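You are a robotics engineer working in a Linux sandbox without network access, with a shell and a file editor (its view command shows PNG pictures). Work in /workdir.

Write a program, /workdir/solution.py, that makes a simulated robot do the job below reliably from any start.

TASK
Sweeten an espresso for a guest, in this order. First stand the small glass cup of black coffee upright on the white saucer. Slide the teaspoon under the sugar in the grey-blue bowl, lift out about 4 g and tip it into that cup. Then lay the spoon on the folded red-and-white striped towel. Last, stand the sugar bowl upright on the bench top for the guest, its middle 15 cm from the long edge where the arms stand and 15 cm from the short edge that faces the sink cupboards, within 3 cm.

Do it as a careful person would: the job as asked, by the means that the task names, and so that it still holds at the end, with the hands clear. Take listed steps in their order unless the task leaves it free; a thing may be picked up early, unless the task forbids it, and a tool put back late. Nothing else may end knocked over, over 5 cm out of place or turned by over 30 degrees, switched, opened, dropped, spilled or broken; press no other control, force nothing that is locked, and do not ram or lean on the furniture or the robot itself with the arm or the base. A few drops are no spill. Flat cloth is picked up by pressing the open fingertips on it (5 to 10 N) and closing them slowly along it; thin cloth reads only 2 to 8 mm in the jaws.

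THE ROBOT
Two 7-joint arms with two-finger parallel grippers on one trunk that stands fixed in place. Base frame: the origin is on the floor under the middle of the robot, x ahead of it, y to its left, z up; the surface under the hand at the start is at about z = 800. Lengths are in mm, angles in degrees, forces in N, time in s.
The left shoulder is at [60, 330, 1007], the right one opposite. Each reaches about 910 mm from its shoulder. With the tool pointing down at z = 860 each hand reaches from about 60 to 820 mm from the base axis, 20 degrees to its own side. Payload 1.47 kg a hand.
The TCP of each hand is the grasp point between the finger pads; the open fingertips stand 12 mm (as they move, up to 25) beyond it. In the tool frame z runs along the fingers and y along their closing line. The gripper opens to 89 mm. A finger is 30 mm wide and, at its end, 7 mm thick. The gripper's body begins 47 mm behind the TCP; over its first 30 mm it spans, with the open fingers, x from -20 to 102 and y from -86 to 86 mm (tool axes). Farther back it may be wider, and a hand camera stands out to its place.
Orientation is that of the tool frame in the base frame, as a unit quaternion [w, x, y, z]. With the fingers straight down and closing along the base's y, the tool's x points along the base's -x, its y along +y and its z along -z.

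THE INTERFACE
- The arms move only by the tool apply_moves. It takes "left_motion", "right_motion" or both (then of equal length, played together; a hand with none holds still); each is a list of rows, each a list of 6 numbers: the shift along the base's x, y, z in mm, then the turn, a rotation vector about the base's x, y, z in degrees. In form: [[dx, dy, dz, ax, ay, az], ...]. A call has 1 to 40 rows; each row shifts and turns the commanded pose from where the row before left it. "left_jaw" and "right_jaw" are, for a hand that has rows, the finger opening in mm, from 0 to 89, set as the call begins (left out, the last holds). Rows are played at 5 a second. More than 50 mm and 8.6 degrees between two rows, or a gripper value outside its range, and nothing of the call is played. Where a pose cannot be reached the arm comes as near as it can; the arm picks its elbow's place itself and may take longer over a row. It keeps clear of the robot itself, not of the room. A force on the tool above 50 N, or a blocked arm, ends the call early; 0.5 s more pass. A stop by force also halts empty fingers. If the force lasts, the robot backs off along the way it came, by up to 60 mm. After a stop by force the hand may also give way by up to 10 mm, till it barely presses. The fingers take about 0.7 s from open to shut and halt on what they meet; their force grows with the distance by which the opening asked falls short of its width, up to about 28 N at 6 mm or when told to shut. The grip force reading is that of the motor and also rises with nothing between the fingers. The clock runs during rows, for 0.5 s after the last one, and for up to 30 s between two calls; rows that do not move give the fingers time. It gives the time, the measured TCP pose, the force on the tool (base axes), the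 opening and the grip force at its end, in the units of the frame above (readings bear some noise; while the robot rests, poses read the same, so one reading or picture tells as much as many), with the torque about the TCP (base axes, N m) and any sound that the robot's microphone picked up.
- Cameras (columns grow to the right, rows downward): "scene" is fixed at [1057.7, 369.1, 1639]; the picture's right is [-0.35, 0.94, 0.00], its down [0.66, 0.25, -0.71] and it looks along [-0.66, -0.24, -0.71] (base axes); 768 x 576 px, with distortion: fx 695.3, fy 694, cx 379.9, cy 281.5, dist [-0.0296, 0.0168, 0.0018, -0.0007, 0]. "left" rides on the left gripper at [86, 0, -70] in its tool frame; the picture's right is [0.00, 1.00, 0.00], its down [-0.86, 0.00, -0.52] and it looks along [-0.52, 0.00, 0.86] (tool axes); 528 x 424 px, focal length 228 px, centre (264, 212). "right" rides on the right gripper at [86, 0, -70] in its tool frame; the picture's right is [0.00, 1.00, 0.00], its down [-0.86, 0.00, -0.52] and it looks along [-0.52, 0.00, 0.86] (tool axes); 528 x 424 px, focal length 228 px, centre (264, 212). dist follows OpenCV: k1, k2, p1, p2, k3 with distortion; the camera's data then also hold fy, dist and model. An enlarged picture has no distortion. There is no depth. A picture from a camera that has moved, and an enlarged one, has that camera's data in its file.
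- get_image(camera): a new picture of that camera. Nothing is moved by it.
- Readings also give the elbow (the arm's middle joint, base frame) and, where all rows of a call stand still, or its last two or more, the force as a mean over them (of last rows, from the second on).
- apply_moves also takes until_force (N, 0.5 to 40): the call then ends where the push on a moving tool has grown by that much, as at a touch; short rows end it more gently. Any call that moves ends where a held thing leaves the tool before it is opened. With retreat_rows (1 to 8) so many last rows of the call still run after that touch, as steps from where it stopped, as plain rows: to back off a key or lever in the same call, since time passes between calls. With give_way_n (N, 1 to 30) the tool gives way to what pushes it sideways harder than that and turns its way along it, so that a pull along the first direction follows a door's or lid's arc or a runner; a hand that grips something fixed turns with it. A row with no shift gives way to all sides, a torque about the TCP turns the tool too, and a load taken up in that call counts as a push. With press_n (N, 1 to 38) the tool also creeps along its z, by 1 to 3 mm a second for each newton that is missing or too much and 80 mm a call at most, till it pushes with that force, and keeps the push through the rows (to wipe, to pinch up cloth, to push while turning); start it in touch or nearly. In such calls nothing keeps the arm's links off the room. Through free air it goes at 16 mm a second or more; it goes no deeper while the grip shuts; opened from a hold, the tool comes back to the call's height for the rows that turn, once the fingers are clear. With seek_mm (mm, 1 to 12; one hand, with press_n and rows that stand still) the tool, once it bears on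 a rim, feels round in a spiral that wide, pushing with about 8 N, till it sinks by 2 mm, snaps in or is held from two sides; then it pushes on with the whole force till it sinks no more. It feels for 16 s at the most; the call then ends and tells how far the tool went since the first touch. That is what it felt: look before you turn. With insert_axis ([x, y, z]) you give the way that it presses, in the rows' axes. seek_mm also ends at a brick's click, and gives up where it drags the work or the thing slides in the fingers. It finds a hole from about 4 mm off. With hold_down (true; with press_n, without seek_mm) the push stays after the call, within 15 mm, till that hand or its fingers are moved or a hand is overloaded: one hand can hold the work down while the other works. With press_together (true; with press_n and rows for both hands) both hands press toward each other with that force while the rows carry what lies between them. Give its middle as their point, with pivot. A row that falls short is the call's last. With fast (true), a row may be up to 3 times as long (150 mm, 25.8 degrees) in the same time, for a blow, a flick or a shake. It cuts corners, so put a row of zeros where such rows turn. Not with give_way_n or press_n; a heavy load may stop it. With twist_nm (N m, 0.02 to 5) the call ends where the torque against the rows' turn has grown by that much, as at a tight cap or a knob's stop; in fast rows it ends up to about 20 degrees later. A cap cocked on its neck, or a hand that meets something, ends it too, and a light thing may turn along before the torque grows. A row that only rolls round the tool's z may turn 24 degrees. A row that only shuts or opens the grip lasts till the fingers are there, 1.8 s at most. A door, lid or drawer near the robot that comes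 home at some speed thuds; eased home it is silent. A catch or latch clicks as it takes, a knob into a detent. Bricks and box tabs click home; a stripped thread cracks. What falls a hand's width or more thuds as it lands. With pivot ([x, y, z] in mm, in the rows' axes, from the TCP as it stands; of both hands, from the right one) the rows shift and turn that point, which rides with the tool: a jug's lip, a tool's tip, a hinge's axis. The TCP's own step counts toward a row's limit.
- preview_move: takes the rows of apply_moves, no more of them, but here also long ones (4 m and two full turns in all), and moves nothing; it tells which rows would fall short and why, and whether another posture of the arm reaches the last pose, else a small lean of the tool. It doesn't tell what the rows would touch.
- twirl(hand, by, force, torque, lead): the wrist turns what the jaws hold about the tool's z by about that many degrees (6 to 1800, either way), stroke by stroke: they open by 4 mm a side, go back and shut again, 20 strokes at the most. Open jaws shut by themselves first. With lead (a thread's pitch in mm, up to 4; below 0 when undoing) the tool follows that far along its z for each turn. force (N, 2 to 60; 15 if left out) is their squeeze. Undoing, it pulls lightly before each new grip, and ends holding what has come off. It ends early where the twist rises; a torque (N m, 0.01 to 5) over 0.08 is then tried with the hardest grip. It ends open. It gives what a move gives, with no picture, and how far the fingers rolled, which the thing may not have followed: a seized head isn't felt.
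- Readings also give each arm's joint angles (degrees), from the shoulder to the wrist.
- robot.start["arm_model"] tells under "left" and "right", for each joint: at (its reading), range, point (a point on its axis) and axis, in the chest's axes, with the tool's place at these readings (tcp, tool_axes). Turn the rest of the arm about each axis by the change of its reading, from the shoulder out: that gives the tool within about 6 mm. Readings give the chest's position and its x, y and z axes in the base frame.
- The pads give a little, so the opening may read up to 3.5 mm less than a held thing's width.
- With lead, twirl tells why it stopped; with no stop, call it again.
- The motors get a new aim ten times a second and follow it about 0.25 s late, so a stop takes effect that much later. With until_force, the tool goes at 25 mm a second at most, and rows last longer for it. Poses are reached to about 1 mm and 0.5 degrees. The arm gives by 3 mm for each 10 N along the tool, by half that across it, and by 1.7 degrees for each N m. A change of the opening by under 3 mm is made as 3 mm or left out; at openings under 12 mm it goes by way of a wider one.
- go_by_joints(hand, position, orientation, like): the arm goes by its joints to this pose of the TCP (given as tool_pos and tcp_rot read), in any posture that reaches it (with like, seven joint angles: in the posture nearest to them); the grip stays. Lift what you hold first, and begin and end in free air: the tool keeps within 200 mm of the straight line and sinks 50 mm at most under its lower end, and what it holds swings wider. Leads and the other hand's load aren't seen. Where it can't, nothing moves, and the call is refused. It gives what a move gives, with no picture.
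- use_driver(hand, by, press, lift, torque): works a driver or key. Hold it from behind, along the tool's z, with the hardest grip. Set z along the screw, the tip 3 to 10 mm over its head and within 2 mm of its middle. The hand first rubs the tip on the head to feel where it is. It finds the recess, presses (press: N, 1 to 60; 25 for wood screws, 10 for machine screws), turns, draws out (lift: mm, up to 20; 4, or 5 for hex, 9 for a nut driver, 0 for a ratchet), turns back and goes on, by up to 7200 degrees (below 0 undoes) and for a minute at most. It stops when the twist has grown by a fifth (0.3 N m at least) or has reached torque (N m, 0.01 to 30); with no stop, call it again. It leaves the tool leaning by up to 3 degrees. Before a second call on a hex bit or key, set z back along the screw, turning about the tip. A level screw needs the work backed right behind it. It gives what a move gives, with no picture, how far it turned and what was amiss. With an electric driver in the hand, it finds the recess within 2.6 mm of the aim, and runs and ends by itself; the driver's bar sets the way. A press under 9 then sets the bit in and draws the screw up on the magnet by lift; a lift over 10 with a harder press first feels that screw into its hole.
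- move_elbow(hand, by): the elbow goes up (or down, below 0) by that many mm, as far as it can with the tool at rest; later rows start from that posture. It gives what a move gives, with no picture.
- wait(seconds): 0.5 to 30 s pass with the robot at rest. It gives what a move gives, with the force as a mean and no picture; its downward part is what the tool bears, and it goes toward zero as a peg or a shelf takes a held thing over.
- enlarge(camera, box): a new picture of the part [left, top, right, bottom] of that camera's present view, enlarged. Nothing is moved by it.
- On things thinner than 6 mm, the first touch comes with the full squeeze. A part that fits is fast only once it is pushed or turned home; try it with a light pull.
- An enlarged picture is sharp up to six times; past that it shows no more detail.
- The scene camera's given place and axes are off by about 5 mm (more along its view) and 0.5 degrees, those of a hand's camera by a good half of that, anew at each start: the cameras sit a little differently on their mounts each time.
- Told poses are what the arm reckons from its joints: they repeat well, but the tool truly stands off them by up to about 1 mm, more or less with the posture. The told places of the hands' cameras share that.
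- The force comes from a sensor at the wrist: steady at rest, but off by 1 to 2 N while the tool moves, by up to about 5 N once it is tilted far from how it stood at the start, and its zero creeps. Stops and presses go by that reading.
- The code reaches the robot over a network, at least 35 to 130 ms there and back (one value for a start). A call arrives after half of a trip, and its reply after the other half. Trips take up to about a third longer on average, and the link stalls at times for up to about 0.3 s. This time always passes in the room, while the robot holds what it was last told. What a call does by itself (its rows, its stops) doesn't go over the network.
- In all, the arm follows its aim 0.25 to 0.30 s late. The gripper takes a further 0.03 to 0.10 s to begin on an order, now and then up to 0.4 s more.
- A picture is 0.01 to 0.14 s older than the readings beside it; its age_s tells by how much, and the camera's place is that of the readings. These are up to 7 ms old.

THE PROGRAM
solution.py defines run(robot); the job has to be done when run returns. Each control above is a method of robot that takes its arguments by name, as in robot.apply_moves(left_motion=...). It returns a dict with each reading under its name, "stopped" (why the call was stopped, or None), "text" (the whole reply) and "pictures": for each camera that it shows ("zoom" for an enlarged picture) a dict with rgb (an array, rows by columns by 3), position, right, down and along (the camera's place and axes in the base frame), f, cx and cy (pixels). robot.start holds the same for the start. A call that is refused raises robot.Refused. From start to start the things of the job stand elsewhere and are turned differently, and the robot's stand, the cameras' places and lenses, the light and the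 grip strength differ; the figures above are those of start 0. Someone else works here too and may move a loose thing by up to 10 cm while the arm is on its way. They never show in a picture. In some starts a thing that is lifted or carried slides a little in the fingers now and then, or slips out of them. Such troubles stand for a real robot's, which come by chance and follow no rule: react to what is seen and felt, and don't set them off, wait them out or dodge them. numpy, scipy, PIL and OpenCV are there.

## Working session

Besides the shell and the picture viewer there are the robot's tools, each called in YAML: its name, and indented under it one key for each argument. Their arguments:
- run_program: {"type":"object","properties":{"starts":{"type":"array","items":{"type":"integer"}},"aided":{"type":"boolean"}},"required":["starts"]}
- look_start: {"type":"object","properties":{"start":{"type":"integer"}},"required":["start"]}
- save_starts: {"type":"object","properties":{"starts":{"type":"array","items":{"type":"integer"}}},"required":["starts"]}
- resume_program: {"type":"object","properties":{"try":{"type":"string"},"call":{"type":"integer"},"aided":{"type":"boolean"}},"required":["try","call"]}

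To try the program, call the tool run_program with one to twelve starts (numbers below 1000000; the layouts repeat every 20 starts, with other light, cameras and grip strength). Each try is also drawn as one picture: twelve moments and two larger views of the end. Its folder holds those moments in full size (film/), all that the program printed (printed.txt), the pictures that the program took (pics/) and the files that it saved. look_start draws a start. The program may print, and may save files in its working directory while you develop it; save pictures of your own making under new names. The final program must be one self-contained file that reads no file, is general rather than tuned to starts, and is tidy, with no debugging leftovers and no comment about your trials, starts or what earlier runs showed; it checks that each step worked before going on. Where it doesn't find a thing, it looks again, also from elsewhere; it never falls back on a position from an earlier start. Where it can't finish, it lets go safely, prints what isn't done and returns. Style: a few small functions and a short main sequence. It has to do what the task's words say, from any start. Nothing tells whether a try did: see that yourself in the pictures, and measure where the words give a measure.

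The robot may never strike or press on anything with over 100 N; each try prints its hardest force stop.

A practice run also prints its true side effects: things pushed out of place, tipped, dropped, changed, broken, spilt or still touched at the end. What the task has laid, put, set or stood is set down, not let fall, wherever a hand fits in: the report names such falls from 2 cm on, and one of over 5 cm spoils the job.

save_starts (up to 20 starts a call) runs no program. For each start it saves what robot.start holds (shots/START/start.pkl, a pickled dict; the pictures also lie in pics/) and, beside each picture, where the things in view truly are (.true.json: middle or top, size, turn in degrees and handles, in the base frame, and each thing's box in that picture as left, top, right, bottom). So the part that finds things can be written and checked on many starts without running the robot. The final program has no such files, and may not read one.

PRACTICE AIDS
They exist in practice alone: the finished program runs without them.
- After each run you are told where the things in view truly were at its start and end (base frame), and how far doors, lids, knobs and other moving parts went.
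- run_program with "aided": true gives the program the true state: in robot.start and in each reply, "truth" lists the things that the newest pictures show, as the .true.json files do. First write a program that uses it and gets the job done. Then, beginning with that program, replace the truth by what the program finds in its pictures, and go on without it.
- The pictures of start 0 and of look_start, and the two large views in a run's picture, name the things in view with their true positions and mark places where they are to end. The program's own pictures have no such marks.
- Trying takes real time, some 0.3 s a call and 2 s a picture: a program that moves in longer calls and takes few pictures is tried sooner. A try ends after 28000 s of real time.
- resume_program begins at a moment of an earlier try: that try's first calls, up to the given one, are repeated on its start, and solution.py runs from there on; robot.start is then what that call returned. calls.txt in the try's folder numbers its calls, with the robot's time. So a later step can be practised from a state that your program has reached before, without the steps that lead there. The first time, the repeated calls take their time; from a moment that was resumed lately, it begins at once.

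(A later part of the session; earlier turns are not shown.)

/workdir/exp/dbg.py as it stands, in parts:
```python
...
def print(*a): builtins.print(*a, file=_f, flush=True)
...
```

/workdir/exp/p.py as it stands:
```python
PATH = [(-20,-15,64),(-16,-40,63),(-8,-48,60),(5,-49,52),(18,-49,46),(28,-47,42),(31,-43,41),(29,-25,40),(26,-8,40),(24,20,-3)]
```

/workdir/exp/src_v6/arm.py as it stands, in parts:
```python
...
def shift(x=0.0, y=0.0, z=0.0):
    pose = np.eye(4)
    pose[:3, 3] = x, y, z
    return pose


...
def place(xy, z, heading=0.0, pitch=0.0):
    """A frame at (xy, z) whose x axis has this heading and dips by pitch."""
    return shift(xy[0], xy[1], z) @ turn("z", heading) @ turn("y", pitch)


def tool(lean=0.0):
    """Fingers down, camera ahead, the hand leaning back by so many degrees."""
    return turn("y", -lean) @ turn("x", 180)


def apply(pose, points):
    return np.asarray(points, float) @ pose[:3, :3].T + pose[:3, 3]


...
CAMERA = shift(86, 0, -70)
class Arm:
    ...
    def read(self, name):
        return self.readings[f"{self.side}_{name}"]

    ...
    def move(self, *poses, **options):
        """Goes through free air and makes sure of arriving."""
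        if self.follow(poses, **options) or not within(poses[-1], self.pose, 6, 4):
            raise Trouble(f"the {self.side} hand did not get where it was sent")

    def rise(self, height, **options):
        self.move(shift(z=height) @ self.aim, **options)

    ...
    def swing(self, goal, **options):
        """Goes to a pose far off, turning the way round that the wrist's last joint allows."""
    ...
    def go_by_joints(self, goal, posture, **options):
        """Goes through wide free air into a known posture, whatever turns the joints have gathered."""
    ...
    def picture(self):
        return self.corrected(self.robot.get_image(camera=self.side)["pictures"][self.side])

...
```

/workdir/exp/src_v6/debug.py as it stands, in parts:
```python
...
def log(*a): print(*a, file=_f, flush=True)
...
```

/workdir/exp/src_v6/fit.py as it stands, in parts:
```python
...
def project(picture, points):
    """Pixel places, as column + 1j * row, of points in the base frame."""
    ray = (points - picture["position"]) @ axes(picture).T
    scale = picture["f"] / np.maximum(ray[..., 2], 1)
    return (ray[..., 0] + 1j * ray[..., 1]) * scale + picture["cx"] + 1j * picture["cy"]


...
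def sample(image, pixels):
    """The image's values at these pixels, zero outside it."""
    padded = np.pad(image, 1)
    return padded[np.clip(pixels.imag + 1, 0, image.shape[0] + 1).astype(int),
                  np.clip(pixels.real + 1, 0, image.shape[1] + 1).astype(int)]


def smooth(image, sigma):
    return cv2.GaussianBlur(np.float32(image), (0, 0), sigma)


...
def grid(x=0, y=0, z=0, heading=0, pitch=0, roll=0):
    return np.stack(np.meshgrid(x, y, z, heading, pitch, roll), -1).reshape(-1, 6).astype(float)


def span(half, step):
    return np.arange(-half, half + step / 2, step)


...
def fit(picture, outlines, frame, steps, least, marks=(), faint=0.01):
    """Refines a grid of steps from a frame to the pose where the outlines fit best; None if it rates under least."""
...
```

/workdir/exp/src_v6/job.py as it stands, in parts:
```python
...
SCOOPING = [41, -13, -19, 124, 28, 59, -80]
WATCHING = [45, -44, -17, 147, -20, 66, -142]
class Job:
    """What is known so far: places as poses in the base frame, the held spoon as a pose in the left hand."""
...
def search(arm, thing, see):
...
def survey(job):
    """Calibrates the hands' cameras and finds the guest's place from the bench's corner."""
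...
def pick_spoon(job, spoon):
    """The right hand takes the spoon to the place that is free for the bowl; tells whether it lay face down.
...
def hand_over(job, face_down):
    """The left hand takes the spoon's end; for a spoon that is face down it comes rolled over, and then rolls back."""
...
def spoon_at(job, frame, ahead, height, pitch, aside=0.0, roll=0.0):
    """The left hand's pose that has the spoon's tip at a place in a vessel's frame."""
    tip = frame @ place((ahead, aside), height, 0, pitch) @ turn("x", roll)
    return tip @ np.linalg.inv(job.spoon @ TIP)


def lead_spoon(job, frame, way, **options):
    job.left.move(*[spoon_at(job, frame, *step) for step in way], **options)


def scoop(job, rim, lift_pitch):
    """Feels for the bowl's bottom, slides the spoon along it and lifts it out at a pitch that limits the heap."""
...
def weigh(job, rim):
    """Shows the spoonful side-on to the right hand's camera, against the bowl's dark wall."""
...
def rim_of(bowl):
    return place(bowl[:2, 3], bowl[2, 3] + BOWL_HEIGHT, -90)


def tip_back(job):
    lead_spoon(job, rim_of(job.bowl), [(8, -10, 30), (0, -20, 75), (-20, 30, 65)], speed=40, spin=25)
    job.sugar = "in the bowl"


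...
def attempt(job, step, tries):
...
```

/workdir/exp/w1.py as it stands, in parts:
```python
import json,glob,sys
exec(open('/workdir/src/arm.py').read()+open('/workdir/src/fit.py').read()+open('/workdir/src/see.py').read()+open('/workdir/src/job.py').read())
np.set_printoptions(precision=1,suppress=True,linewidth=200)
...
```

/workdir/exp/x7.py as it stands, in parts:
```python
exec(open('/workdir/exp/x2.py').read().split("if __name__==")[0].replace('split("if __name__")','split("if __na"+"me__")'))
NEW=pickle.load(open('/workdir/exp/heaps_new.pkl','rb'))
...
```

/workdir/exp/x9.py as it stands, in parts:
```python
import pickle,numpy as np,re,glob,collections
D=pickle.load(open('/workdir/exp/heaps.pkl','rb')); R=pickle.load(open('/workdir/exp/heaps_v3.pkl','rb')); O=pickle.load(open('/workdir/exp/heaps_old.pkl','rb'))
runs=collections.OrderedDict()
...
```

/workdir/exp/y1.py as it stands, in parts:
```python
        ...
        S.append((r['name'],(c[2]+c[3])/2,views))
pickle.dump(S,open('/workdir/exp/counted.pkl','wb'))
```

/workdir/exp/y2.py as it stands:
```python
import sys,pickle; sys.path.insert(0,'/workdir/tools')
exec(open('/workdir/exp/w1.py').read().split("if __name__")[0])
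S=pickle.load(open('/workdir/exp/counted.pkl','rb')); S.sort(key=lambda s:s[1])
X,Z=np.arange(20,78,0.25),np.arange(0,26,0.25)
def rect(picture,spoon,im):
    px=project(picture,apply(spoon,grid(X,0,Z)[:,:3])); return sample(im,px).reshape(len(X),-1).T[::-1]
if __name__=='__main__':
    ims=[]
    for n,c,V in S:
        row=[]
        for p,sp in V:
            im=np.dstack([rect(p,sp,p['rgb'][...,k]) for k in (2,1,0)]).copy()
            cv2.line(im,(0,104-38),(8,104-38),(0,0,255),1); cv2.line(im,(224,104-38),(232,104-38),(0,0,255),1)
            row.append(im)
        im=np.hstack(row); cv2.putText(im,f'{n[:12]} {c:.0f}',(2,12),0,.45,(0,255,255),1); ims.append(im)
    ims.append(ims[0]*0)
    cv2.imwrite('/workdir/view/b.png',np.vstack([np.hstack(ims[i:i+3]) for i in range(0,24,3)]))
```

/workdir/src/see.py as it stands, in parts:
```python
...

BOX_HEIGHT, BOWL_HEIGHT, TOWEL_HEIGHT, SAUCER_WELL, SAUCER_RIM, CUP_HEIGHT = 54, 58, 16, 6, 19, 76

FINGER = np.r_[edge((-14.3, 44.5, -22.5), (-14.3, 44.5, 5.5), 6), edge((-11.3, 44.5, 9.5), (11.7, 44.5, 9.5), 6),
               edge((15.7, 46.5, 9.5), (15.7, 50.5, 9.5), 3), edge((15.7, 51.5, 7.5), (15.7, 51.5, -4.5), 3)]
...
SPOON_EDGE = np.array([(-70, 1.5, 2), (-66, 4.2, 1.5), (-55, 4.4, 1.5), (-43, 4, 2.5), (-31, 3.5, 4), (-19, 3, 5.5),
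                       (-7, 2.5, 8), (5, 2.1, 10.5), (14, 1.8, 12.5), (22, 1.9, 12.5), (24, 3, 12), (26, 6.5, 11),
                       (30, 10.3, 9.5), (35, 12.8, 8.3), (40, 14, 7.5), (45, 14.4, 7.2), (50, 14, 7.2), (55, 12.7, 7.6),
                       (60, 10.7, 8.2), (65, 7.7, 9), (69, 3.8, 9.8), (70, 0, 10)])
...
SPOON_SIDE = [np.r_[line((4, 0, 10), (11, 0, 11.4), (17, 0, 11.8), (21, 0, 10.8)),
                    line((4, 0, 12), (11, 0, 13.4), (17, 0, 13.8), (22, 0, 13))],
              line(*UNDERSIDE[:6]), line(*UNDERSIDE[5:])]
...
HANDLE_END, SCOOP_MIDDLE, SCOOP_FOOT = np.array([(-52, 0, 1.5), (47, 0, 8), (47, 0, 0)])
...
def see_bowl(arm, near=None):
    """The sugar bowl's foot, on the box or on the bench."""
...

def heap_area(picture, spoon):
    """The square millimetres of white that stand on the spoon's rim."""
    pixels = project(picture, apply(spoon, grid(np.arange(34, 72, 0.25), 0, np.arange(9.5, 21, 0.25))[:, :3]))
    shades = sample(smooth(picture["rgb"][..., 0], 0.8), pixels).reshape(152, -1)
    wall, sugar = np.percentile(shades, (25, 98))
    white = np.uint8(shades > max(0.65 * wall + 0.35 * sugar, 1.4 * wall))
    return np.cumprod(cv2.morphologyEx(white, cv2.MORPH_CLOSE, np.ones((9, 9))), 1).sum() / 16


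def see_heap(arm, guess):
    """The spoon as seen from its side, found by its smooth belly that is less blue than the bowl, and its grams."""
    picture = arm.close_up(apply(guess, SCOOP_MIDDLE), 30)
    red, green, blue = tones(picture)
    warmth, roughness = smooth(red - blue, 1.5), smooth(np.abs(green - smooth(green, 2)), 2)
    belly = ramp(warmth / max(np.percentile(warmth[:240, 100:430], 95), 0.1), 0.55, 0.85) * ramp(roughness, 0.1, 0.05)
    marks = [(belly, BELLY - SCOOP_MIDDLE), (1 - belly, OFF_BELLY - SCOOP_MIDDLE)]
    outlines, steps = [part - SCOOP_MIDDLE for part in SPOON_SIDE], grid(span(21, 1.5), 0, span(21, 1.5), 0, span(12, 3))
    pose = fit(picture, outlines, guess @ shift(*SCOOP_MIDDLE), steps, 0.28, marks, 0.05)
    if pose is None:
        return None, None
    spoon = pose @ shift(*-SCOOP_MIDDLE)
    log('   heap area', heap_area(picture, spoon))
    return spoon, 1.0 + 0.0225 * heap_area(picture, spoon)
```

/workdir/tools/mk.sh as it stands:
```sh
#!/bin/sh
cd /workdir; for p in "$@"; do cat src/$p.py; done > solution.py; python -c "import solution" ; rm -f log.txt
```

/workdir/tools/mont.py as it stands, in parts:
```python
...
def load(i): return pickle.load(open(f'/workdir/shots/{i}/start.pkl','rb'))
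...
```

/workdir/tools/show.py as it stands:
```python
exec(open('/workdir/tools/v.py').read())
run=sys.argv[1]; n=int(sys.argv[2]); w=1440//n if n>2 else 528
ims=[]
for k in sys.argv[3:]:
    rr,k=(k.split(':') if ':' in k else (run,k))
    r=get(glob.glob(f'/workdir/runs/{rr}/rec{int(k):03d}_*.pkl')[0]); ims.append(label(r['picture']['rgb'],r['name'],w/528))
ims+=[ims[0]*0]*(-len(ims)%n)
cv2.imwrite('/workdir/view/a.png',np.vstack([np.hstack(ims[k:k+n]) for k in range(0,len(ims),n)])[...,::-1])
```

View /workdir/view/b.png

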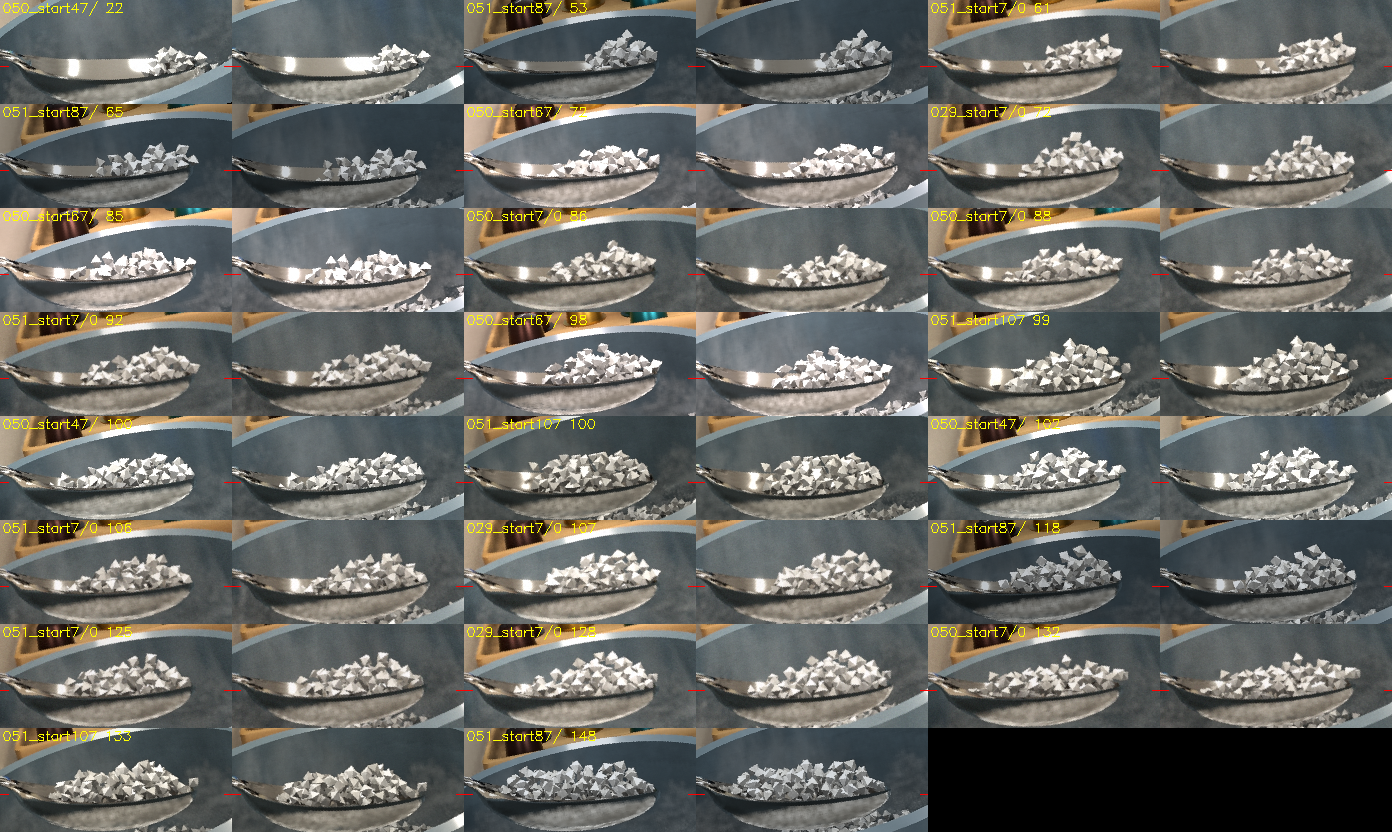

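```bash
cd /workdir && cat > exp/y3.py <<'E'
exec(open('/workdir/exp/y2.py').read().split("if __name__=='__main__':\n    ims")[0].replace('split("if __name__")','split("if __na"+"me__")'))
def mask(picture,spoon,z0=6.5,thr=0.35,sig=4):
    pixels = project(picture, apply(spoon, grid(np.arange(26, 76, 0.25), 0, np.arange(z0, 22, 0.25))[:, :3]))
    red=smooth(np.log(picture["rgb"][..., 0]+10.),0.8)
    shades = sample(red, pixels).reshape(200, -1)
    across,up=np.abs(np.gradient(smooth(shades,0.7)))
    facets=smooth(np.minimum(across,up),sig)
    wall, sugar = np.percentile(np.exp(shades), (25, 98))
    white = np.uint8(np.exp(shades) > max(0.7 * wall + 0.3 * sugar, 1.3 * wall))
    white=cv2.morphologyEx(white, cv2.MORPH_CLOSE, np.ones((9, 9)))
    m=np.uint8(white*(facets>thr*np.percentile(facets,95)))
    n,l,st,_=cv2.connectedComponentsWithStats(m)
    m=l==1+st[1:,4].argmax() if n>1 else m>0
    return m,shades,facets
C=np.array([s[1] for s in S])
def reg(name,F):
    F=np.array(F,float); Fm=np.c_[np.ones(len(S)),F.mean(1)]; w=np.linalg.lstsq(Fm,C,rcond=None)[0]
    print(name,'w',w.round(3).tolist(),'rms',(Fm@w-C).std().round(1),'pair',((F[:,0]-F[:,1])@w[1:]).std().round(1),(Fm@w-C).round().astype(int).tolist())
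if __name__=='__main__':
    reg('old',[[[heap_area(p,sp)] for p,sp in s[2]] for s in S])
    wid=np.interp(np.arange(26,76,.25),SPOON_EDGE[11:,0],SPOON_EDGE[11:,1],right=0)
    for z0 in (6,7.5):
      for thr in (0.3,0.4,0.5,0.6):
        M=[[mask(p,sp,z0,thr)[0] for p,sp in s[2]] for s in S]
        reg(f'A {z0} {thr}',[[[m.sum()/16] for m in v] for v in M])
        reg(f'W {z0} {thr}',[[[(m.sum(1)*wid).sum()/16/12] for m in v] for v in M])
        reg(f'AL {z0} {thr}',[[[m.sum()/16,(m.sum(1)>8).sum()/4] for m in v] for v in M])
    ims=[]
    for n,c,V in S:
        row=[]
        for p,sp in V:
            m,sh,fa=mask(p,sp,6,0.5); im=cv2.cvtColor(np.uint8(np.clip(np.exp(sh),0,255)),cv2.COLOR_GRAY2BGR); 
            im[(cv2.morphologyEx(np.uint8(m),cv2.MORPH_GRADIENT,np.ones((2,2)))>0)]=(0,0,255)
            row.append(im.transpose(1,0,2)[::-1])
        ims.append(np.hstack(row))
    ims.append(ims[0]*0)
    cv2.imwrite('/workdir/view/b.png',cv2.resize(np.vstack([np.hstack(ims[i:i+3]) for i in range(0,24,3)]),None,fx=1.25,fy=1.25))
E
python exp/y3.py
```

```text
old w [-26.362, 0.773] rms 12.1 pair 11.3 [23, 10, 5, -11, 8, 9, -12, -22, 0, -2, -3, 24, -8, 15, 5, -14, 6, 0, -7, 8, -11, -18, -6]
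A 6 0.3 w [-26.624, 0.48] rms 11.2 pair 11.0 [5, -1, 6, -5, 2, 4, 26, -2, 10, -6, -7, 18, -4, 16, 11, -10, 1, -2, -20, -6, -13, -22, 0]
W 6 0.3 w [-11.281, 0.428] rms 10.7 pair 9.7 [0, -2, 6, -2, 0, 4, 23, 1, 11, -6, -5, 15, -4, 21, 11, -9, -1, -4, -16, -8, -14, -20, -2]
AL 6 0.3 w [-25.718, 0.497, -0.161] rms 11.2 pair 11.3 [5, 0, 6, -5, 2, 4, 25, -3, 10, -6, -6, 18, -5, 17, 11, -11, 1, -2, -20, -6, -13, -22, 0]
A 6 0.4 w [-28.504, 0.511] rms 9.7 pair 5.7 [2, -2, 5, -4, 3, 7, 8, -4, 10, -3, -3, 15, -1, 21, 12, -11, 0, -4, -21, -1, -8, -19, -1]
W 6 0.4 w [-11.562, 0.449] rms 9.3 pair 5.2 [-1, -3, 6, -1, 1, 7, 7, -1, 11, -4, -1, 11, -1, 25, 12, -10, -2, -6, -17, -3, -10, -17, -1]
AL 6 0.4 w [-31.348, 0.455, 0.533] rms 9.6 pair 5.3 [2, -3, 5, -4, 3, 6, 11, -4, 10, -3, -4, 16, 1, 20, 10, -10, -2, -5, -22, -2, -7, -18, -1]
A 6 0.5 w [-24.278, 0.524] rms 9.7 pair 5.7 [4, -1, 7, -3, 2, 11, -1, -8, 3, 2, -2, 15, 4, 22, 10, -11, -1, -11, -23, 1, -5, -15, 1]
W 6 0.5 w [-8.069, 0.461] rms 9.1 pair 5.2 [1, -2, 7, -1, -1, 10, 0, -4, 5, 0, -1, 9, 3, 26, 11, -10, -3, -12, -18, -1, -7, -13, 0]
AL 6 0.5 w [-34.579, 0.335, 1.821] rms 9.1 pair 4.7 [3, -4, 5, -2, 4, 8, 5, -5, 4, 2, -3, 13, 11, 18, 7, -8, -6, -15, -23, -3, -3, -13, 4]
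A 6 0.6 w [-19.089, 0.558] rms 10.5 pair 6.8 [8, 1, 11, 2, -4, 9, -13, -2, 2, 9, -3, 8, 8, 27, 10, -12, -11, -19, -19, -2, -1, -8, -1]
W 6 0.6 w [-1.122, 0.482] rms 10.5 pair 5.8 [7, 0, 11, 4, -5, 9, -12, 2, 4, 7, -3, 2, 8, 30, 10, -10, -13, -20, -15, -3, -4, -6, -2]
AL 6 0.6 w [-29.222, 0.334, 2.012] rms 9.9 pair 5.0 [6, -3, 9, 4, 1, 10, -9, 1, 1, 9, -2, 2, 15, 21, 5, -9, -11, -22, -18, -8, 0, -6, 5]
A 7.5 0.3 w [-13.885, 0.487] rms 10.0 pair 15.6 [6, 0, 2, -8, 13, 2, 19, -12, 9, -8, -1, 9, -2, 10, 10, -6, 6, 1, -16, -5, -8, -25, 3]
W 7.5 0.3 w [-1.838, 0.44] rms 8.9 pair 13.6 [2, -2, 2, -5, 9, 2, 17, -8, 10, -8, 0, 7, -2, 15, 10, -5, 4, 0, -13, -5, -10, -22, 2]
AL 7.5 0.3 w [-20.128, 0.404, 0.757] rms 9.8 pair 14.5 [4, -3, 1, -8, 15, 0, 21, -9, 12, -8, 0, 6, 0, 8, 10, -3, 5, 1, -16, -6, -7, -24, 1]
A 7.5 0.4 w [-14.374, 0.509] rms 7.9 pair 9.7 [6, 2, 3, -6, 2, 5, 3, -12, 7, -4, -5, 7, 2, 12, 11, -6, 5, 2, -15, 1, -3, -21, 3]
W 7.5 0.4 w [-0.887, 0.454] rms 7.1 pair 8.2 [2, -1, 3, -4, 0, 5, 3, -8, 7, -5, -4, 4, 2, 17, 11, -5, 3, -1, -12, -1, -5, -17, 3]
AL 7.5 0.4 w [-23.279, 0.378, 1.205] rms 7.4 pair 9.0 [4, -2, 3, -6, 3, 3, 10, -9, 9, -4, -7, 3, 7, 10, 9, -2, 0, 2, -17, 0, 0, -18, 2]
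A 7.5 0.5 w [-11.716, 0.516] rms 8.3 pair 9.9 [7, 4, 5, -5, -1, 6, -2, -15, 5, -1, -4, 6, 6, 13, 12, -5, 3, 0, -19, 3, -1, -20, 4]
W 7.5 0.5 w [1.67, 0.459] rms 7.3 pair 8.5 [4, 1, 5, -3, -3, 6, -2, -10, 6, -2, -3, 2, 5, 17, 12, -4, 0, -3, -14, 1, -3, -16, 4]
AL 7.5 0.5 w [-24.847, 0.338, 1.707] rms 7.6 pair 9.0 [4, -1, 3, -3, 2, 5, 3, -11, 8, 1, -4, 3, 12, 11, 9, -2, -3, -5, -20, -1, 1, -16, 5]
A 7.5 0.6 w [-7.142, 0.544] rms 9.3 pair 9.2 [12, 8, 9, 0, -5, 3, -12, -8, -1, 9, -6, 5, 12, 19, 4, -9, -11, -11, -15, 1, 4, -13, 7]
W 7.5 0.6 w [7.688, 0.476] rms 8.8 pair 7.7 [9, 6, 8, 2, -7, 3, -11, -4, 1, 7, -4, 1, 12, 22, 4, -7, -14, -13, -11, 1, 1, -10, 6]
AL 7.5 0.6 w [-19.519, 0.347, 1.797] rms 8.7 pair 7.1 [9, 3, 4, 3, 0, 2, -8, -5, -1, 9, -3, 2, 19, 16, 0, -7, -10, -17, -16, -2, 4, -10, 7]
```

View /workdir/view/b.png

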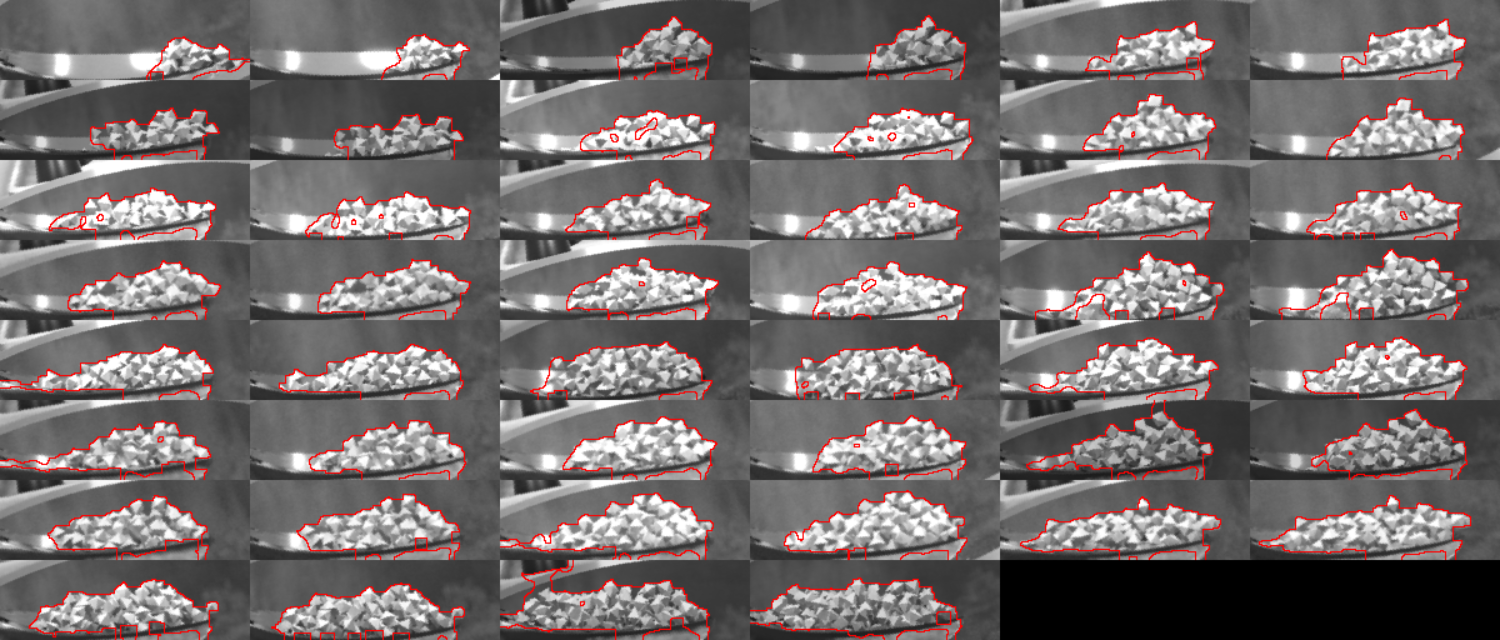

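```bash
cd /workdir && python - <<'E'
s=open('src/see.py').read()
old=s[s.index("def heap_area"):s.index("def see_heap")]
new='''def heap_grams(picture, spoon):
    """The sugar's weight, from the faceted white patch over the scoop and the scoop's width under it."""
    along = np.arange(26, 76, 0.25)
    pixels = project(picture, apply(spoon, grid(along, 0, np.arange(7.5, 22, 0.25))[:, :3]))
    shades = sample(smooth(picture["rgb"][..., 0], 0.8), pixels).reshape(len(along), -1) + 10
    facets = smooth(np.abs(np.gradient(smooth(np.log(shades), 0.7))).min(0), 4)
    wall, sugar = np.percentile(shades, (25, 98))
    white = np.uint8(shades > max(0.7 * wall + 0.3 * sugar, 1.3 * wall))
    white = cv2.morphologyEx(white, cv2.MORPH_CLOSE, np.ones((9, 9))) & (facets > 0.45 * np.percentile(facets, 95))
    _, patches = cv2.connectedComponents(white)
    heap = patches == 1 + np.bincount(patches.ravel(), minlength=2)[1:].argmax()
    return SUGAR_DENSITY * heap.sum(1) @ np.interp(along, *SPOON_EDGE[11:, :2].T) / 16


'''
s=s.replace(old,new)
s=s.replace("""    log('   heap area', heap_area(picture, spoon))
    return spoon, 1.0 + 0.0225 * heap_area(picture, spoon)
""","""    return spoon, heap_grams(picture, spoon)
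""")
s=s.replace("""    outlines, steps = [part - SCOOP_MIDDLE for part in SPOON_SIDE], grid(span(21, 1.5), 0, span(21, 1.5), 0, span(12, 3))
    pose = fit(picture, outlines, guess @ shift(*SCOOP_MIDDLE), steps, 0.28, marks, 0.05)
""","""    outlines = [part - SCOOP_MIDDLE for part in SPOON_SIDE]
    steps = grid(x=span(21, 1.5), z=span(21, 1.5), pitch=span(12, 3))
    pose = fit(picture, outlines, guess @ shift(*SCOOP_MIDDLE), steps, 0.28, marks, 0.05)
""")
s=s.replace("""54, 58, 16, 6, 19, 76
""","""54, 58, 16, 6, 19, 76
SUGAR_DENSITY = 0.00137  # grams per cubic millimetre of the heap's side area times the scoop's half width
""")
open('src/see.py','w').write(s)
E
cat > exp/y4.py <<'E'
exec(open('/workdir/exp/x2.py').read().split("if __name__==")[0].replace('split("if __name__")','split("if __na"+"me__")'))
import collections,re
S=pickle.load(open('/workdir/exp/counted.pkl','rb')); S.sort(key=lambda s:s[1])
e=np.array([(np.mean([heap_grams(p,sp) for p,sp in s[2]]),s[1]*.036) for s in S]); print(e.round(1).T, (e[:,0]-e[:,1]).mean().round(2),(e[:,0]-e[:,1]).std().round(2))
R=pickle.load(open('/workdir/exp/heaps_v3.pkl','rb'))
runs=collections.OrderedDict()
for d,r in zip(D,R): runs.setdefault(d[0].split('/')[0],[]).append(None if r[0] is None else heap_grams(d[1],r[0]))
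first=[];last=[];pd=[]
for k,v in runs.items():
    if any(x is None for x in v) or '309' in k or '213' in k: continue
    a=[round(float(np.mean(v[i:i+2])),1) for i in range(0,len(v),2)]; pd+=[v[i]-v[i+1] for i in range(0,len(v)-1,2)]
    first.append(a[0]); last.append(a[-1])
    if k>'042': print(k[-3:],a,end='; ')
print('\nfirst',np.percentile(first,[0,10,25,50,75,90,100]),len(first)); print('last',np.percentile(last,[0,10,25,50,75,90,100])); print('pairs',np.percentile(pd,[0,2,10,50,90,98,100]).round(2).tolist())
E
python exp/y4.py
```

```text
[[0.9 1.9 2.4 2.2 2.6 2.8 3.2 2.8 3.4 3.2 3.4 3.7 3.8 4.2 4.1 3.7 4.  4.3 4.  4.7 4.6 4.2 5.5]
 [0.8 1.9 2.2 2.3 2.6 2.6 3.1 3.1 3.2 3.3 3.5 3.6 3.6 3.6 3.7 3.8 3.9 4.3 4.5 4.6 4.8 4.8 5.3]] 0.02 0.26
400 [3.1]; 401 [4.0, 3.1]; 402 [2.7, 3.6]; 403 [2.3, 4.8, 4.7, 2.6, 3.6]; 404 [3.1]; 405 [4.0]; 406 [3.9]; 407 [3.8]; 408 [3.5]; 409 [5.6, 1.5, 2.8, 3.0]; 410 [2.8, 4.4, 3.8]; 411 [3.4]; 412 [3.3]; 413 [4.4, 3.0]; 414 [3.4]; 415 [3.9]; 416 [3.5, 3.3]; 417 [3.1]; 418 [3.1]; 419 [3.4]; 420 [5.1, 2.5]; 421 [3.9]; 422 [2.7]; 423 [3.6]; 424 [2.8, 2.9, 5.0]; 425 [3.8, 3.2, 3.3]; 426 [2.9, 3.3]; 427 [3.2]; 428 [3.3]; 429 [2.9, 4.3]; 431 [3.4, 3.8]; 432 [3.3]; 433 [5.4, 2.2, 3.1]; 434 [2.0, 3.9]; 435 [2.3, 3.0]; 
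first [1.8 2.7 3.1 3.4 3.8 4.  5.6] 85
last [2.1 3.  3.2 3.6 3.8 4.1 5. ]
pairs [-0.62, -0.51, -0.35, -0.08, 0.31, 0.79, 1.25]
```

```bash
cd /workdir && cat > src/x.py <<'E'

def trial(job):
    L, R = job.left, job.right
    job.bowl = search(R, "sugar bowl", see_bowl)
    hand_over(job, face_down=pick_spoon(job, search(R, "spoon", see_spoon))); L.rise(70, speed=60)
    rng = np.random.default_rng(int(L.readings['t'] * 10))
    for k in range(3):
        above = spoon_at(job, rim_of(job.bowl), -20, 60, 35)
        L.swing(above, speed=100, spin=25)
        if k == 0: L.go_by_joints(above, SCOOPING)
        job.bowl = see_bowl(L, job.bowl); rim = rim_of(job.bowl)
        eye = shift(-192, 0, 73) @ place(rim[:2, 3], rim[2, 3], 180) @ tool(-12) @ np.linalg.inv(CAMERA)
        if k == 0: R.go_by_joints(shift(0, -170, 80) @ eye, WATCHING, jaw=89)
        R.move(eye)
        p = 32
        scoop(job, rim, p); out = [weigh(job, rim)]
        while out[-1] and out[-1] > 3.2 and p < 46:
            p += 2.5
            lead_spoon(job, rim, [(22, -4, 14), (24, -8, p)], speed=20, spin=15, rest=1)
            lead_spoon(job, rim, [(22, 0, 14)], speed=20, spin=15)
            out.append(weigh(job, rim))
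        print([g and round(float(g), 1) for g in out])
        tip_back(job)

def run(robot):
    job = Job(robot); survey(job); job.cup = place((700, 472), 800)
    try: attempt(job, trial, 2)
    except Trouble as t: print(t)
E
tools/mk.sh arm fit see debug job x
```

```text
(no output)
```

run_program:
  starts: [400,403,409,410,430,434]

```text
start 400: the program ran to its end; ended at 364 s after 179 calls; force stops 0; side effects: teaspoon tipped; teaspoon is still touched; picture: runs/052_start400/film.png
truly, at the start (base frame, mm): small glass cup middle [565.0, 483.0, 838.0], turned 179.0 degrees; saucer middle [457.0, 331.0, 810.0], turned 73.0 degrees; teaspoon middle [334.0, -188.0, 807.0], turned -165.0 degrees; sugar bowl middle [400.0, -50.0, 883.0], turned -90.0 degrees; folded tea towel middle [604.0, -31.0, 808.0], turned -61.0 degrees; coffee bench front top [420.0, 520.0, 800.0], turned -90.0 degrees; sugar box middle [400.0, -50.0, 827.0], turned -90.0 degrees
truly, at the end (base frame, mm): small glass cup middle [565.0, 483.0, 838.0], turned 179.0 degrees; saucer middle [457.0, 331.0, 810.0], turned 73.0 degrees; teaspoon middle [400.0, 6.0, 1002.0], turned -90.0 degrees; sugar bowl middle [400.0, -50.0, 883.0], turned -90.0 degrees; folded tea towel middle [604.0, -31.0, 808.0], turned -61.0 degrees; coffee bench front top [420.0, 520.0, 800.0], turned -90.0 degrees; sugar box middle [400.0, -50.0, 827.0], turned -90.0 degrees
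[5.0, 5.1, 4.3, 3.8, 3.6, 1.8]
[4.3, 3.9, 3.7, 3.6, 3.5, 3.4, 2.6]
[4.2, 4.0, 4.2, 3.0]

start 403: the program ran to its end; ended at 324 s after 154 calls; force stops 0; side effects: teaspoon tipped; teaspoon is still touched; picture: runs/052_start403/film.png
truly, at the start (base frame, mm): small glass cup middle [757.0, 427.0, 838.0], turned 67.0 degrees; saucer middle [519.0, 310.0, 810.0], turned 59.0 degrees; teaspoon middle [577.0, -353.0, 807.0], turned 29.0 degrees; sugar bowl middle [500.0, -100.0, 883.0], turned -90.0 degrees; folded tea towel middle [718.0, -115.0, 808.0], turned 28.0 degrees; coffee bench front top [520.0, 470.0, 800.0], turned -90.0 degrees; sugar box middle [500.0, -100.0, 827.0], turned -90.0 degrees
truly, at the end (base frame, mm): small glass cup middle [757.0, 427.0, 838.0], turned 67.0 degrees; saucer middle [519.0, 310.0, 810.0], turned 59.0 degrees; teaspoon middle [503.0, -49.0, 1004.0], turned -90.0 degrees; sugar bowl middle [500.0, -100.0, 883.0], turned -90.0 degrees; folded tea towel middle [718.0, -115.0, 808.0], turned 28.0 degrees; coffee bench front top [520.0, 470.0, 800.0], turned -90.0 degrees; sugar box middle [500.0, -100.0, 827.0], turned -90.0 degrees
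[4.5, 4.3, 4.1, 4.1, 3.6, 2.3]
[3.9, 4.1, 3.9, 3.9, 3.9, 1.7]
[3.9, 3.9, 3.2, 3.2, 2.9]

start 409: the program ran to its end; ended at 104 s after 58 calls; force stops 0; side effects: none; picture: runs/052_start409/film.png
truly, at the start (base frame, mm): small glass cup middle [717.0, 223.0, 838.0], turned -173.0 degrees; saucer middle [384.0, 318.0, 810.0], turned -17.0 degrees; teaspoon middle [407.0, -302.0, 807.0], turned 172.0 degrees; sugar bowl middle [400.0, -50.0, 883.0], turned -90.0 degrees; folded tea towel middle [619.0, -71.0, 808.0], turned -84.0 degrees; coffee bench front top [420.0, 520.0, 800.0], turned -90.0 degrees; sugar box middle [400.0, -50.0, 827.0], turned -90.0 degrees; cup size dial middle [632.0, 745.0, 1063.0], turned to -50.0 degrees (shut -50.0, open 50.0); steam machine brew button middle [638.0, 747.0, 1031.0], slid to -0.0 (shut 0.0, open 2.0); folding cup shelf middle [601.0, 828.0, 945.0], turned to 92.0 degrees (shut 0.0, open 92.0); steam machine capsule lid middle [677.0, 807.0, 1105.0], turned to -0.0 degrees (shut 0.0, open 100.0); steam wand middle [671.0, 757.0, 940.0], turned to 0.0 degrees (shut 0.0, open 72.0); used vanilla coffee capsule middle [617.0, 687.0, 814.0], turned -86.0 degrees; decaf coffee capsule middle [774.0, -116.0, 818.0], turned 55.0 degrees
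truly, at the end (base frame, mm): small glass cup middle [717.0, 223.0, 838.0], turned -173.0 degrees; saucer middle [384.0, 318.0, 810.0], turned -17.0 degrees; teaspoon middle [416.0, -299.0, 807.0], turned 171.0 degrees; sugar bowl middle [400.0, -50.0, 883.0], turned -90.0 degrees; folded tea towel middle [619.0, -71.0, 808.0], turned -84.0 degrees; coffee bench front top [420.0, 520.0, 800.0], turned -90.0 degrees; cup size dial middle [632.0, 745.0, 1063.0], turned to -50.0 degrees (shut -50.0, open 50.0); double-wall glass mug middle [807.0, 463.0, 852.0], turned -6.0 degrees; steam machine brew button middle [638.0, 747.0, 1031.0], slid to -0.0 (shut 0.0, open 2.0); used vanilla coffee capsule middle [617.0, 687.0, 814.0], turned -86.0 degrees; steel waste bowl middle [820.0, -320.0, 835.0], turned -90.0 degrees; sugar box middle [400.0, -50.0, 827.0], turned -90.0 degrees; steam wand middle [671.0, 757.0, 940.0], turned to 0.0 degrees (shut 0.0, open 72.0); froth dial middle [842.0, 186.0, 1029.0], turned to 60.0 degrees (shut -60.0, open 60.0)
truly, parts that move: cup size dial turns from -50 (shut) to 50 (open) degrees: -50 at the start, -50 to -50 on the way, -50 at the end; steam machine brew button slides from 0 (shut) to 2 (open) mm: -0 at the start, -0 to -0 on the way, -0 at the end; folding cup shelf turns from 0 (shut) to 92 (open) degrees: 92 at the start, 92 to 92 on the way, 92 at the end; steam machine capsule lid turns from 0 (shut) to 100 (open) degrees: -0 at the start, -0 to -0 on the way, -0 at the end; steam wand turns from 0 (shut) to 72 (open) degrees: 0 at the start, 0 to 0 on the way, 0 at the end; froth dial turns from -60 (shut) to 60 (open) degrees: 60 at the start, 60 to 60 on the way, 60 at the end
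The spoon slipped out of the right hand.
The spoon slipped out of the right hand.
every attempt failed

start 410: the program ran to its end; ended at 251 s after 137 calls; force stops 0; side effects: teaspoon tipped; teaspoon is still touched; picture: runs/052_start410/film.png
truly, at the start (base frame, mm): small glass cup middle [660.0, 314.0, 838.0], turned 130.0 degrees; saucer middle [360.0, 441.0, 810.0], turned 174.0 degrees; teaspoon middle [396.0, -306.0, 807.0], turned -3.0 degrees; sugar bowl middle [400.0, 0.0, 883.0], turned -90.0 degrees; folded tea towel middle [602.0, -39.0, 808.0], turned -108.0 degrees; coffee bench front top [420.0, 570.0, 800.0], turned -90.0 degrees; sugar box middle [400.0, 0.0, 827.0], turned -90.0 degrees; used vanilla coffee capsule middle [618.0, 737.0, 814.0], turned -86.0 degrees; steam wand middle [671.0, 807.0, 940.0], turned to 0.0 degrees (shut 0.0, open 72.0); steam machine drip tray middle [642.0, 833.0, 828.0], turned -55.0 degrees
truly, at the end (base frame, mm): small glass cup middle [660.0, 314.0, 838.0], turned 130.0 degrees; saucer middle [360.0, 441.0, 810.0], turned 174.0 degrees; teaspoon middle [408.0, 52.0, 1002.0], turned -88.0 degrees; sugar bowl middle [401.0, 3.0, 883.0], turned -90.0 degrees; folded tea towel middle [602.0, -39.0, 808.0], turned -108.0 degrees; coffee bench front top [420.0, 570.0, 800.0], turned -90.0 degrees; sugar box middle [400.0, 0.0, 827.0], turned -90.0 degrees
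truly, parts that move: steam wand turns from 0 (shut) to 72 (open) degrees: 0 at the start, 0 to 0 on the way, 0 at the end; milk spout turns from 0 (shut) to 75 (open) degrees: 0 at the start, 0 to 0 on the way, 0 at the end; froth dial turns from -60 (shut) to 60 (open) degrees: 60 at the start, 60 to 60 on the way, 60 at the end
The spoon slipped out of the right hand.
[5.2, 4.6, 5.2, 3.1]
[3.5, 1.9]
[0.4]

start 430: the program ran to its end; ended at 321 s after 160 calls; force stops 0; side effects: teaspoon tipped; teaspoon is still touched; picture: runs/052_start430/film.png
truly, at the start (base frame, mm): small glass cup middle [660.0, 314.0, 838.0], turned 130.0 degrees; saucer middle [360.0, 441.0, 810.0], turned 174.0 degrees; teaspoon middle [396.0, -306.0, 807.0], turned -3.0 degrees; sugar bowl middle [400.0, 0.0, 883.0], turned -90.0 degrees; folded tea towel middle [602.0, -39.0, 808.0], turned -108.0 degrees; coffee bench front top [420.0, 570.0, 800.0], turned -90.0 degrees; sugar box middle [400.0, 0.0, 827.0], turned -90.0 degrees; folding cup shelf middle [601.0, 878.0, 945.0], turned to 92.0 degrees (shut 0.0, open 92.0); used vanilla coffee capsule middle [618.0, 737.0, 814.0], turned -86.0 degrees; steam wand middle [671.0, 807.0, 940.0], turned to 0.0 degrees (shut 0.0, open 72.0); steam machine drip tray middle [642.0, 833.0, 828.0], turned -55.0 degrees
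truly, at the end (base frame, mm): small glass cup middle [660.0, 314.0, 838.0], turned 130.0 degrees; saucer middle [360.0, 441.0, 810.0], turned 174.0 degrees; teaspoon middle [402.0, 57.0, 1005.0], turned -86.0 degrees; sugar bowl middle [400.0, 0.0, 883.0], turned -90.0 degrees; folded tea towel middle [602.0, -39.0, 808.0], turned -108.0 degrees; coffee bench front top [420.0, 570.0, 800.0], turned -90.0 degrees; sugar box middle [400.0, 0.0, 827.0], turned -90.0 degrees
truly, parts that move: folding cup shelf turns from 0 (shut) to 92 (open) degrees: 92 at the start, 92 to 92 on the way, 92 at the end; steam wand turns from 0 (shut) to 72 (open) degrees: 0 at the start, 0 to 0 on the way, 0 at the end
[4.5, 4.5, 4.4, 3.4, 3.3, 1.8]
[3.9, 3.9, 3.7, 3.4, 3.3, 2.0]
[4.2, 3.7, 3.5, 3.6, 3.6, 2.8]

start 434: the program ran to its end; ended at 374 s after 182 calls; force stops 0; side effects: teaspoon tipped; teaspoon is still touched; picture: runs/052_start434/film.png
truly, at the start (base frame, mm): small glass cup middle [624.0, 308.0, 838.0], turned 68.0 degrees; saucer middle [358.0, 201.0, 810.0], turned 4.0 degrees; teaspoon middle [348.0, -300.0, 807.0], turned -94.0 degrees; sugar bowl middle [400.0, 0.0, 883.0], turned -90.0 degrees; folded tea towel middle [600.0, -51.0, 808.0], turned -93.0 degrees; coffee bench front top [420.0, 570.0, 800.0], turned -90.0 degrees; sugar box middle [400.0, 0.0, 827.0], turned -90.0 degrees; cup size dial middle [632.0, 795.0, 1063.0], turned to -50.0 degrees (shut -50.0, open 50.0); steam machine brew button middle [638.0, 797.0, 1031.0], slid to -0.0 (shut 0.0, open 2.0); folding cup shelf middle [601.0, 878.0, 945.0], turned to 92.0 degrees (shut 0.0, open 92.0); used vanilla coffee capsule middle [618.0, 737.0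, 814.0], turned -86.0 degrees; steam wand middle [671.0, 807.0, 940.0], turned to 0.0 degrees (shut 0.0, open 72.0); steam machine drip tray middle [642.0, 833.0, 828.0], turned -55.0 degrees
truly, at the end (base frame, mm): small glass cup middle [624.0, 308.0, 838.0], turned 68.0 degrees; saucer middle [358.0, 201.0, 810.0], turned 4.0 degrees; teaspoon middle [399.0, 53.0, 1004.0], turned -88.0 degrees; sugar bowl middle [400.0, 0.0, 883.0], turned -90.0 degrees; folded tea towel middle [600.0, -51.0, 808.0], turned -93.0 degrees; coffee bench front top [420.0, 570.0, 800.0], turned -90.0 degrees; sugar box middle [400.0, 0.0, 827.0], turned -90.0 degrees
truly, parts that move: cup size dial turns from -50 (shut) to 50 (open) degrees: -50 at the start, -50 to -50 on the way, -50 at the end; steam machine brew button slides from 0 (shut) to 2 (open) mm: -0 at the start, -0 to -0 on the way, -0 at the end; folding cup shelf turns from 0 (shut) to 92 (open) degrees: 92 at the start, 92 to 92 on the way, 92 at the end; steam wand turns from 0 (shut) to 72 (open) degrees: 0 at the start, 0 to 0 on the way, 0 at the end; froth dial turns from -60 (shut) to 60 (open) degrees: 60 at the start, 60 to 60 on the way, 60 at the end
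The spoon slipped out of the right hand.
[3.3, 3.6, 3.6, 3.5, 3.6, 1.9]
[4.0, 3.9, 4.0, 3.7, 3.7, 1.8]
[3.8, 3.6, 3.4, 3.6, 1.7]
```

```bash
cd /workdir && grep -n "bottom\|SEE heap\|SEE held\|SEE bowl\|rec .* heap" runs/052_start410/log.txt | tr '\n' '|' | sed 's/ \+/ /g'; echo; for r in runs/052* runs/05[01]*; do echo $r $(grep bottom $r/log.txt | cut -c8-12); done; python tools/show.py 052_start410 4 $(ls runs/052_start410 | grep heapZ | cut -c4-6 | sed 's/^0*//' | awk 'NR%2==1' | tr '\n' ' ')
```

```text
17:SEE bowl [399.4 -1.3 854. ] 0 err |97:SEE bowl [399.1 -1.5 854. ] 0 err |137:SEE held_spoon [ 0.6 -1.8 -0. ] [ -0. -2.1 -16.6] 0.37 |144:SEE bowl [399. -0.3 854. ] 0 err |150:bottom -50.406893239635906|153: rec 29 heapZ|155:SEE heap [ 1.2 0. -2.1] [0. 2.8 0. ] 5.24 |157: rec 30 heapZ|159:SEE heap [-0.2 -0. 0.5] [-0. -1.2 0. ] 5.17 |163: rec 31 heapZ|165:SEE heap [ 0.1 -0. -1.8] [-0. 1.6 -0. ] 4.52 |167: rec 32 heapZ|169:SEE heap [ 0.7 -0. -0. ] [ 0. -0.1 0. ] 4.67 |173: rec 33 heapZ|175:SEE heap [-0.4 -0. 0. ] [ 0. 0.1 -0. ] 5.54 |177: rec 34 heapZ|179:SEE heap [0.3 0. 0.1] [0. 0.1 0. ] 4.89 |183: rec 35 heapZ|185:SEE heap [-0.2 0. -0.1] [-0. -0. -0.] 3.06 |187: rec 36 heapZ|189:SEE heap [-1.7 -0. -0. ] [-0. 0.6 0. ] 3.2 |194:SEE bowl [400.3 0.3 854. ] 0 err |198:bottom -51.00042634979036|201: rec 38 heapZ|203:SEE heap [2.3 0. 0.2] [ 0. -0.8 0. ] 3.34 |205: rec 39 heapZ|207:SEE heap [-1.4 -0. -0.1] [-0. 0.4 -0. ] 3.59 |211: rec 40 heapZ|213:SEE heap [ 0.6 -0. -1. ] [ 0. 0.3 -0. ] 1.89 |215: rec 41 heapZ|217:SEE heap [ 0.4 -0. 0. ] [-0. -0.2 -0. ] 1.96 |222:SEE bowl [400.2 0.3 854. ] 0 err |226:bottom -44.631265057282576|229: rec 43 heapZ|231:SEE heap [ 3.3 -0. -8.8] [0. 2.4 0. ] 0.36 |233: rec 44 heapZ|235:SEE heap [-2.3 -0. -2.1] [ 0. -0.6 0. ] 0.52 |
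runs/052_start400 -49.8 -51.1 -51.4
runs/052_start403 -49.8 -51.1 -51.1
runs/052_start409
runs/052_start410 -50.4 -51.0 -44.6
runs/052_start430 -47.1 -50.4 -51.5
runs/052_start434 -49.3 -51.3 -50.7
runs/050_start47 -51.0 -40.2 -53.4 -53.2
runs/050_start67 -51.0 -50.5 -52.8 -51.6
runs/050_start7 -52.0 -51.2 -52.6 -51.9
runs/051_start107 -50.3 -51.0 -50.9 -51.9
runs/051_start27
runs/051_start7 -47.6 -48.9 -48.3 -52.0
runs/051_start87 -49.9 -53.4 -50.5 -52.4
```

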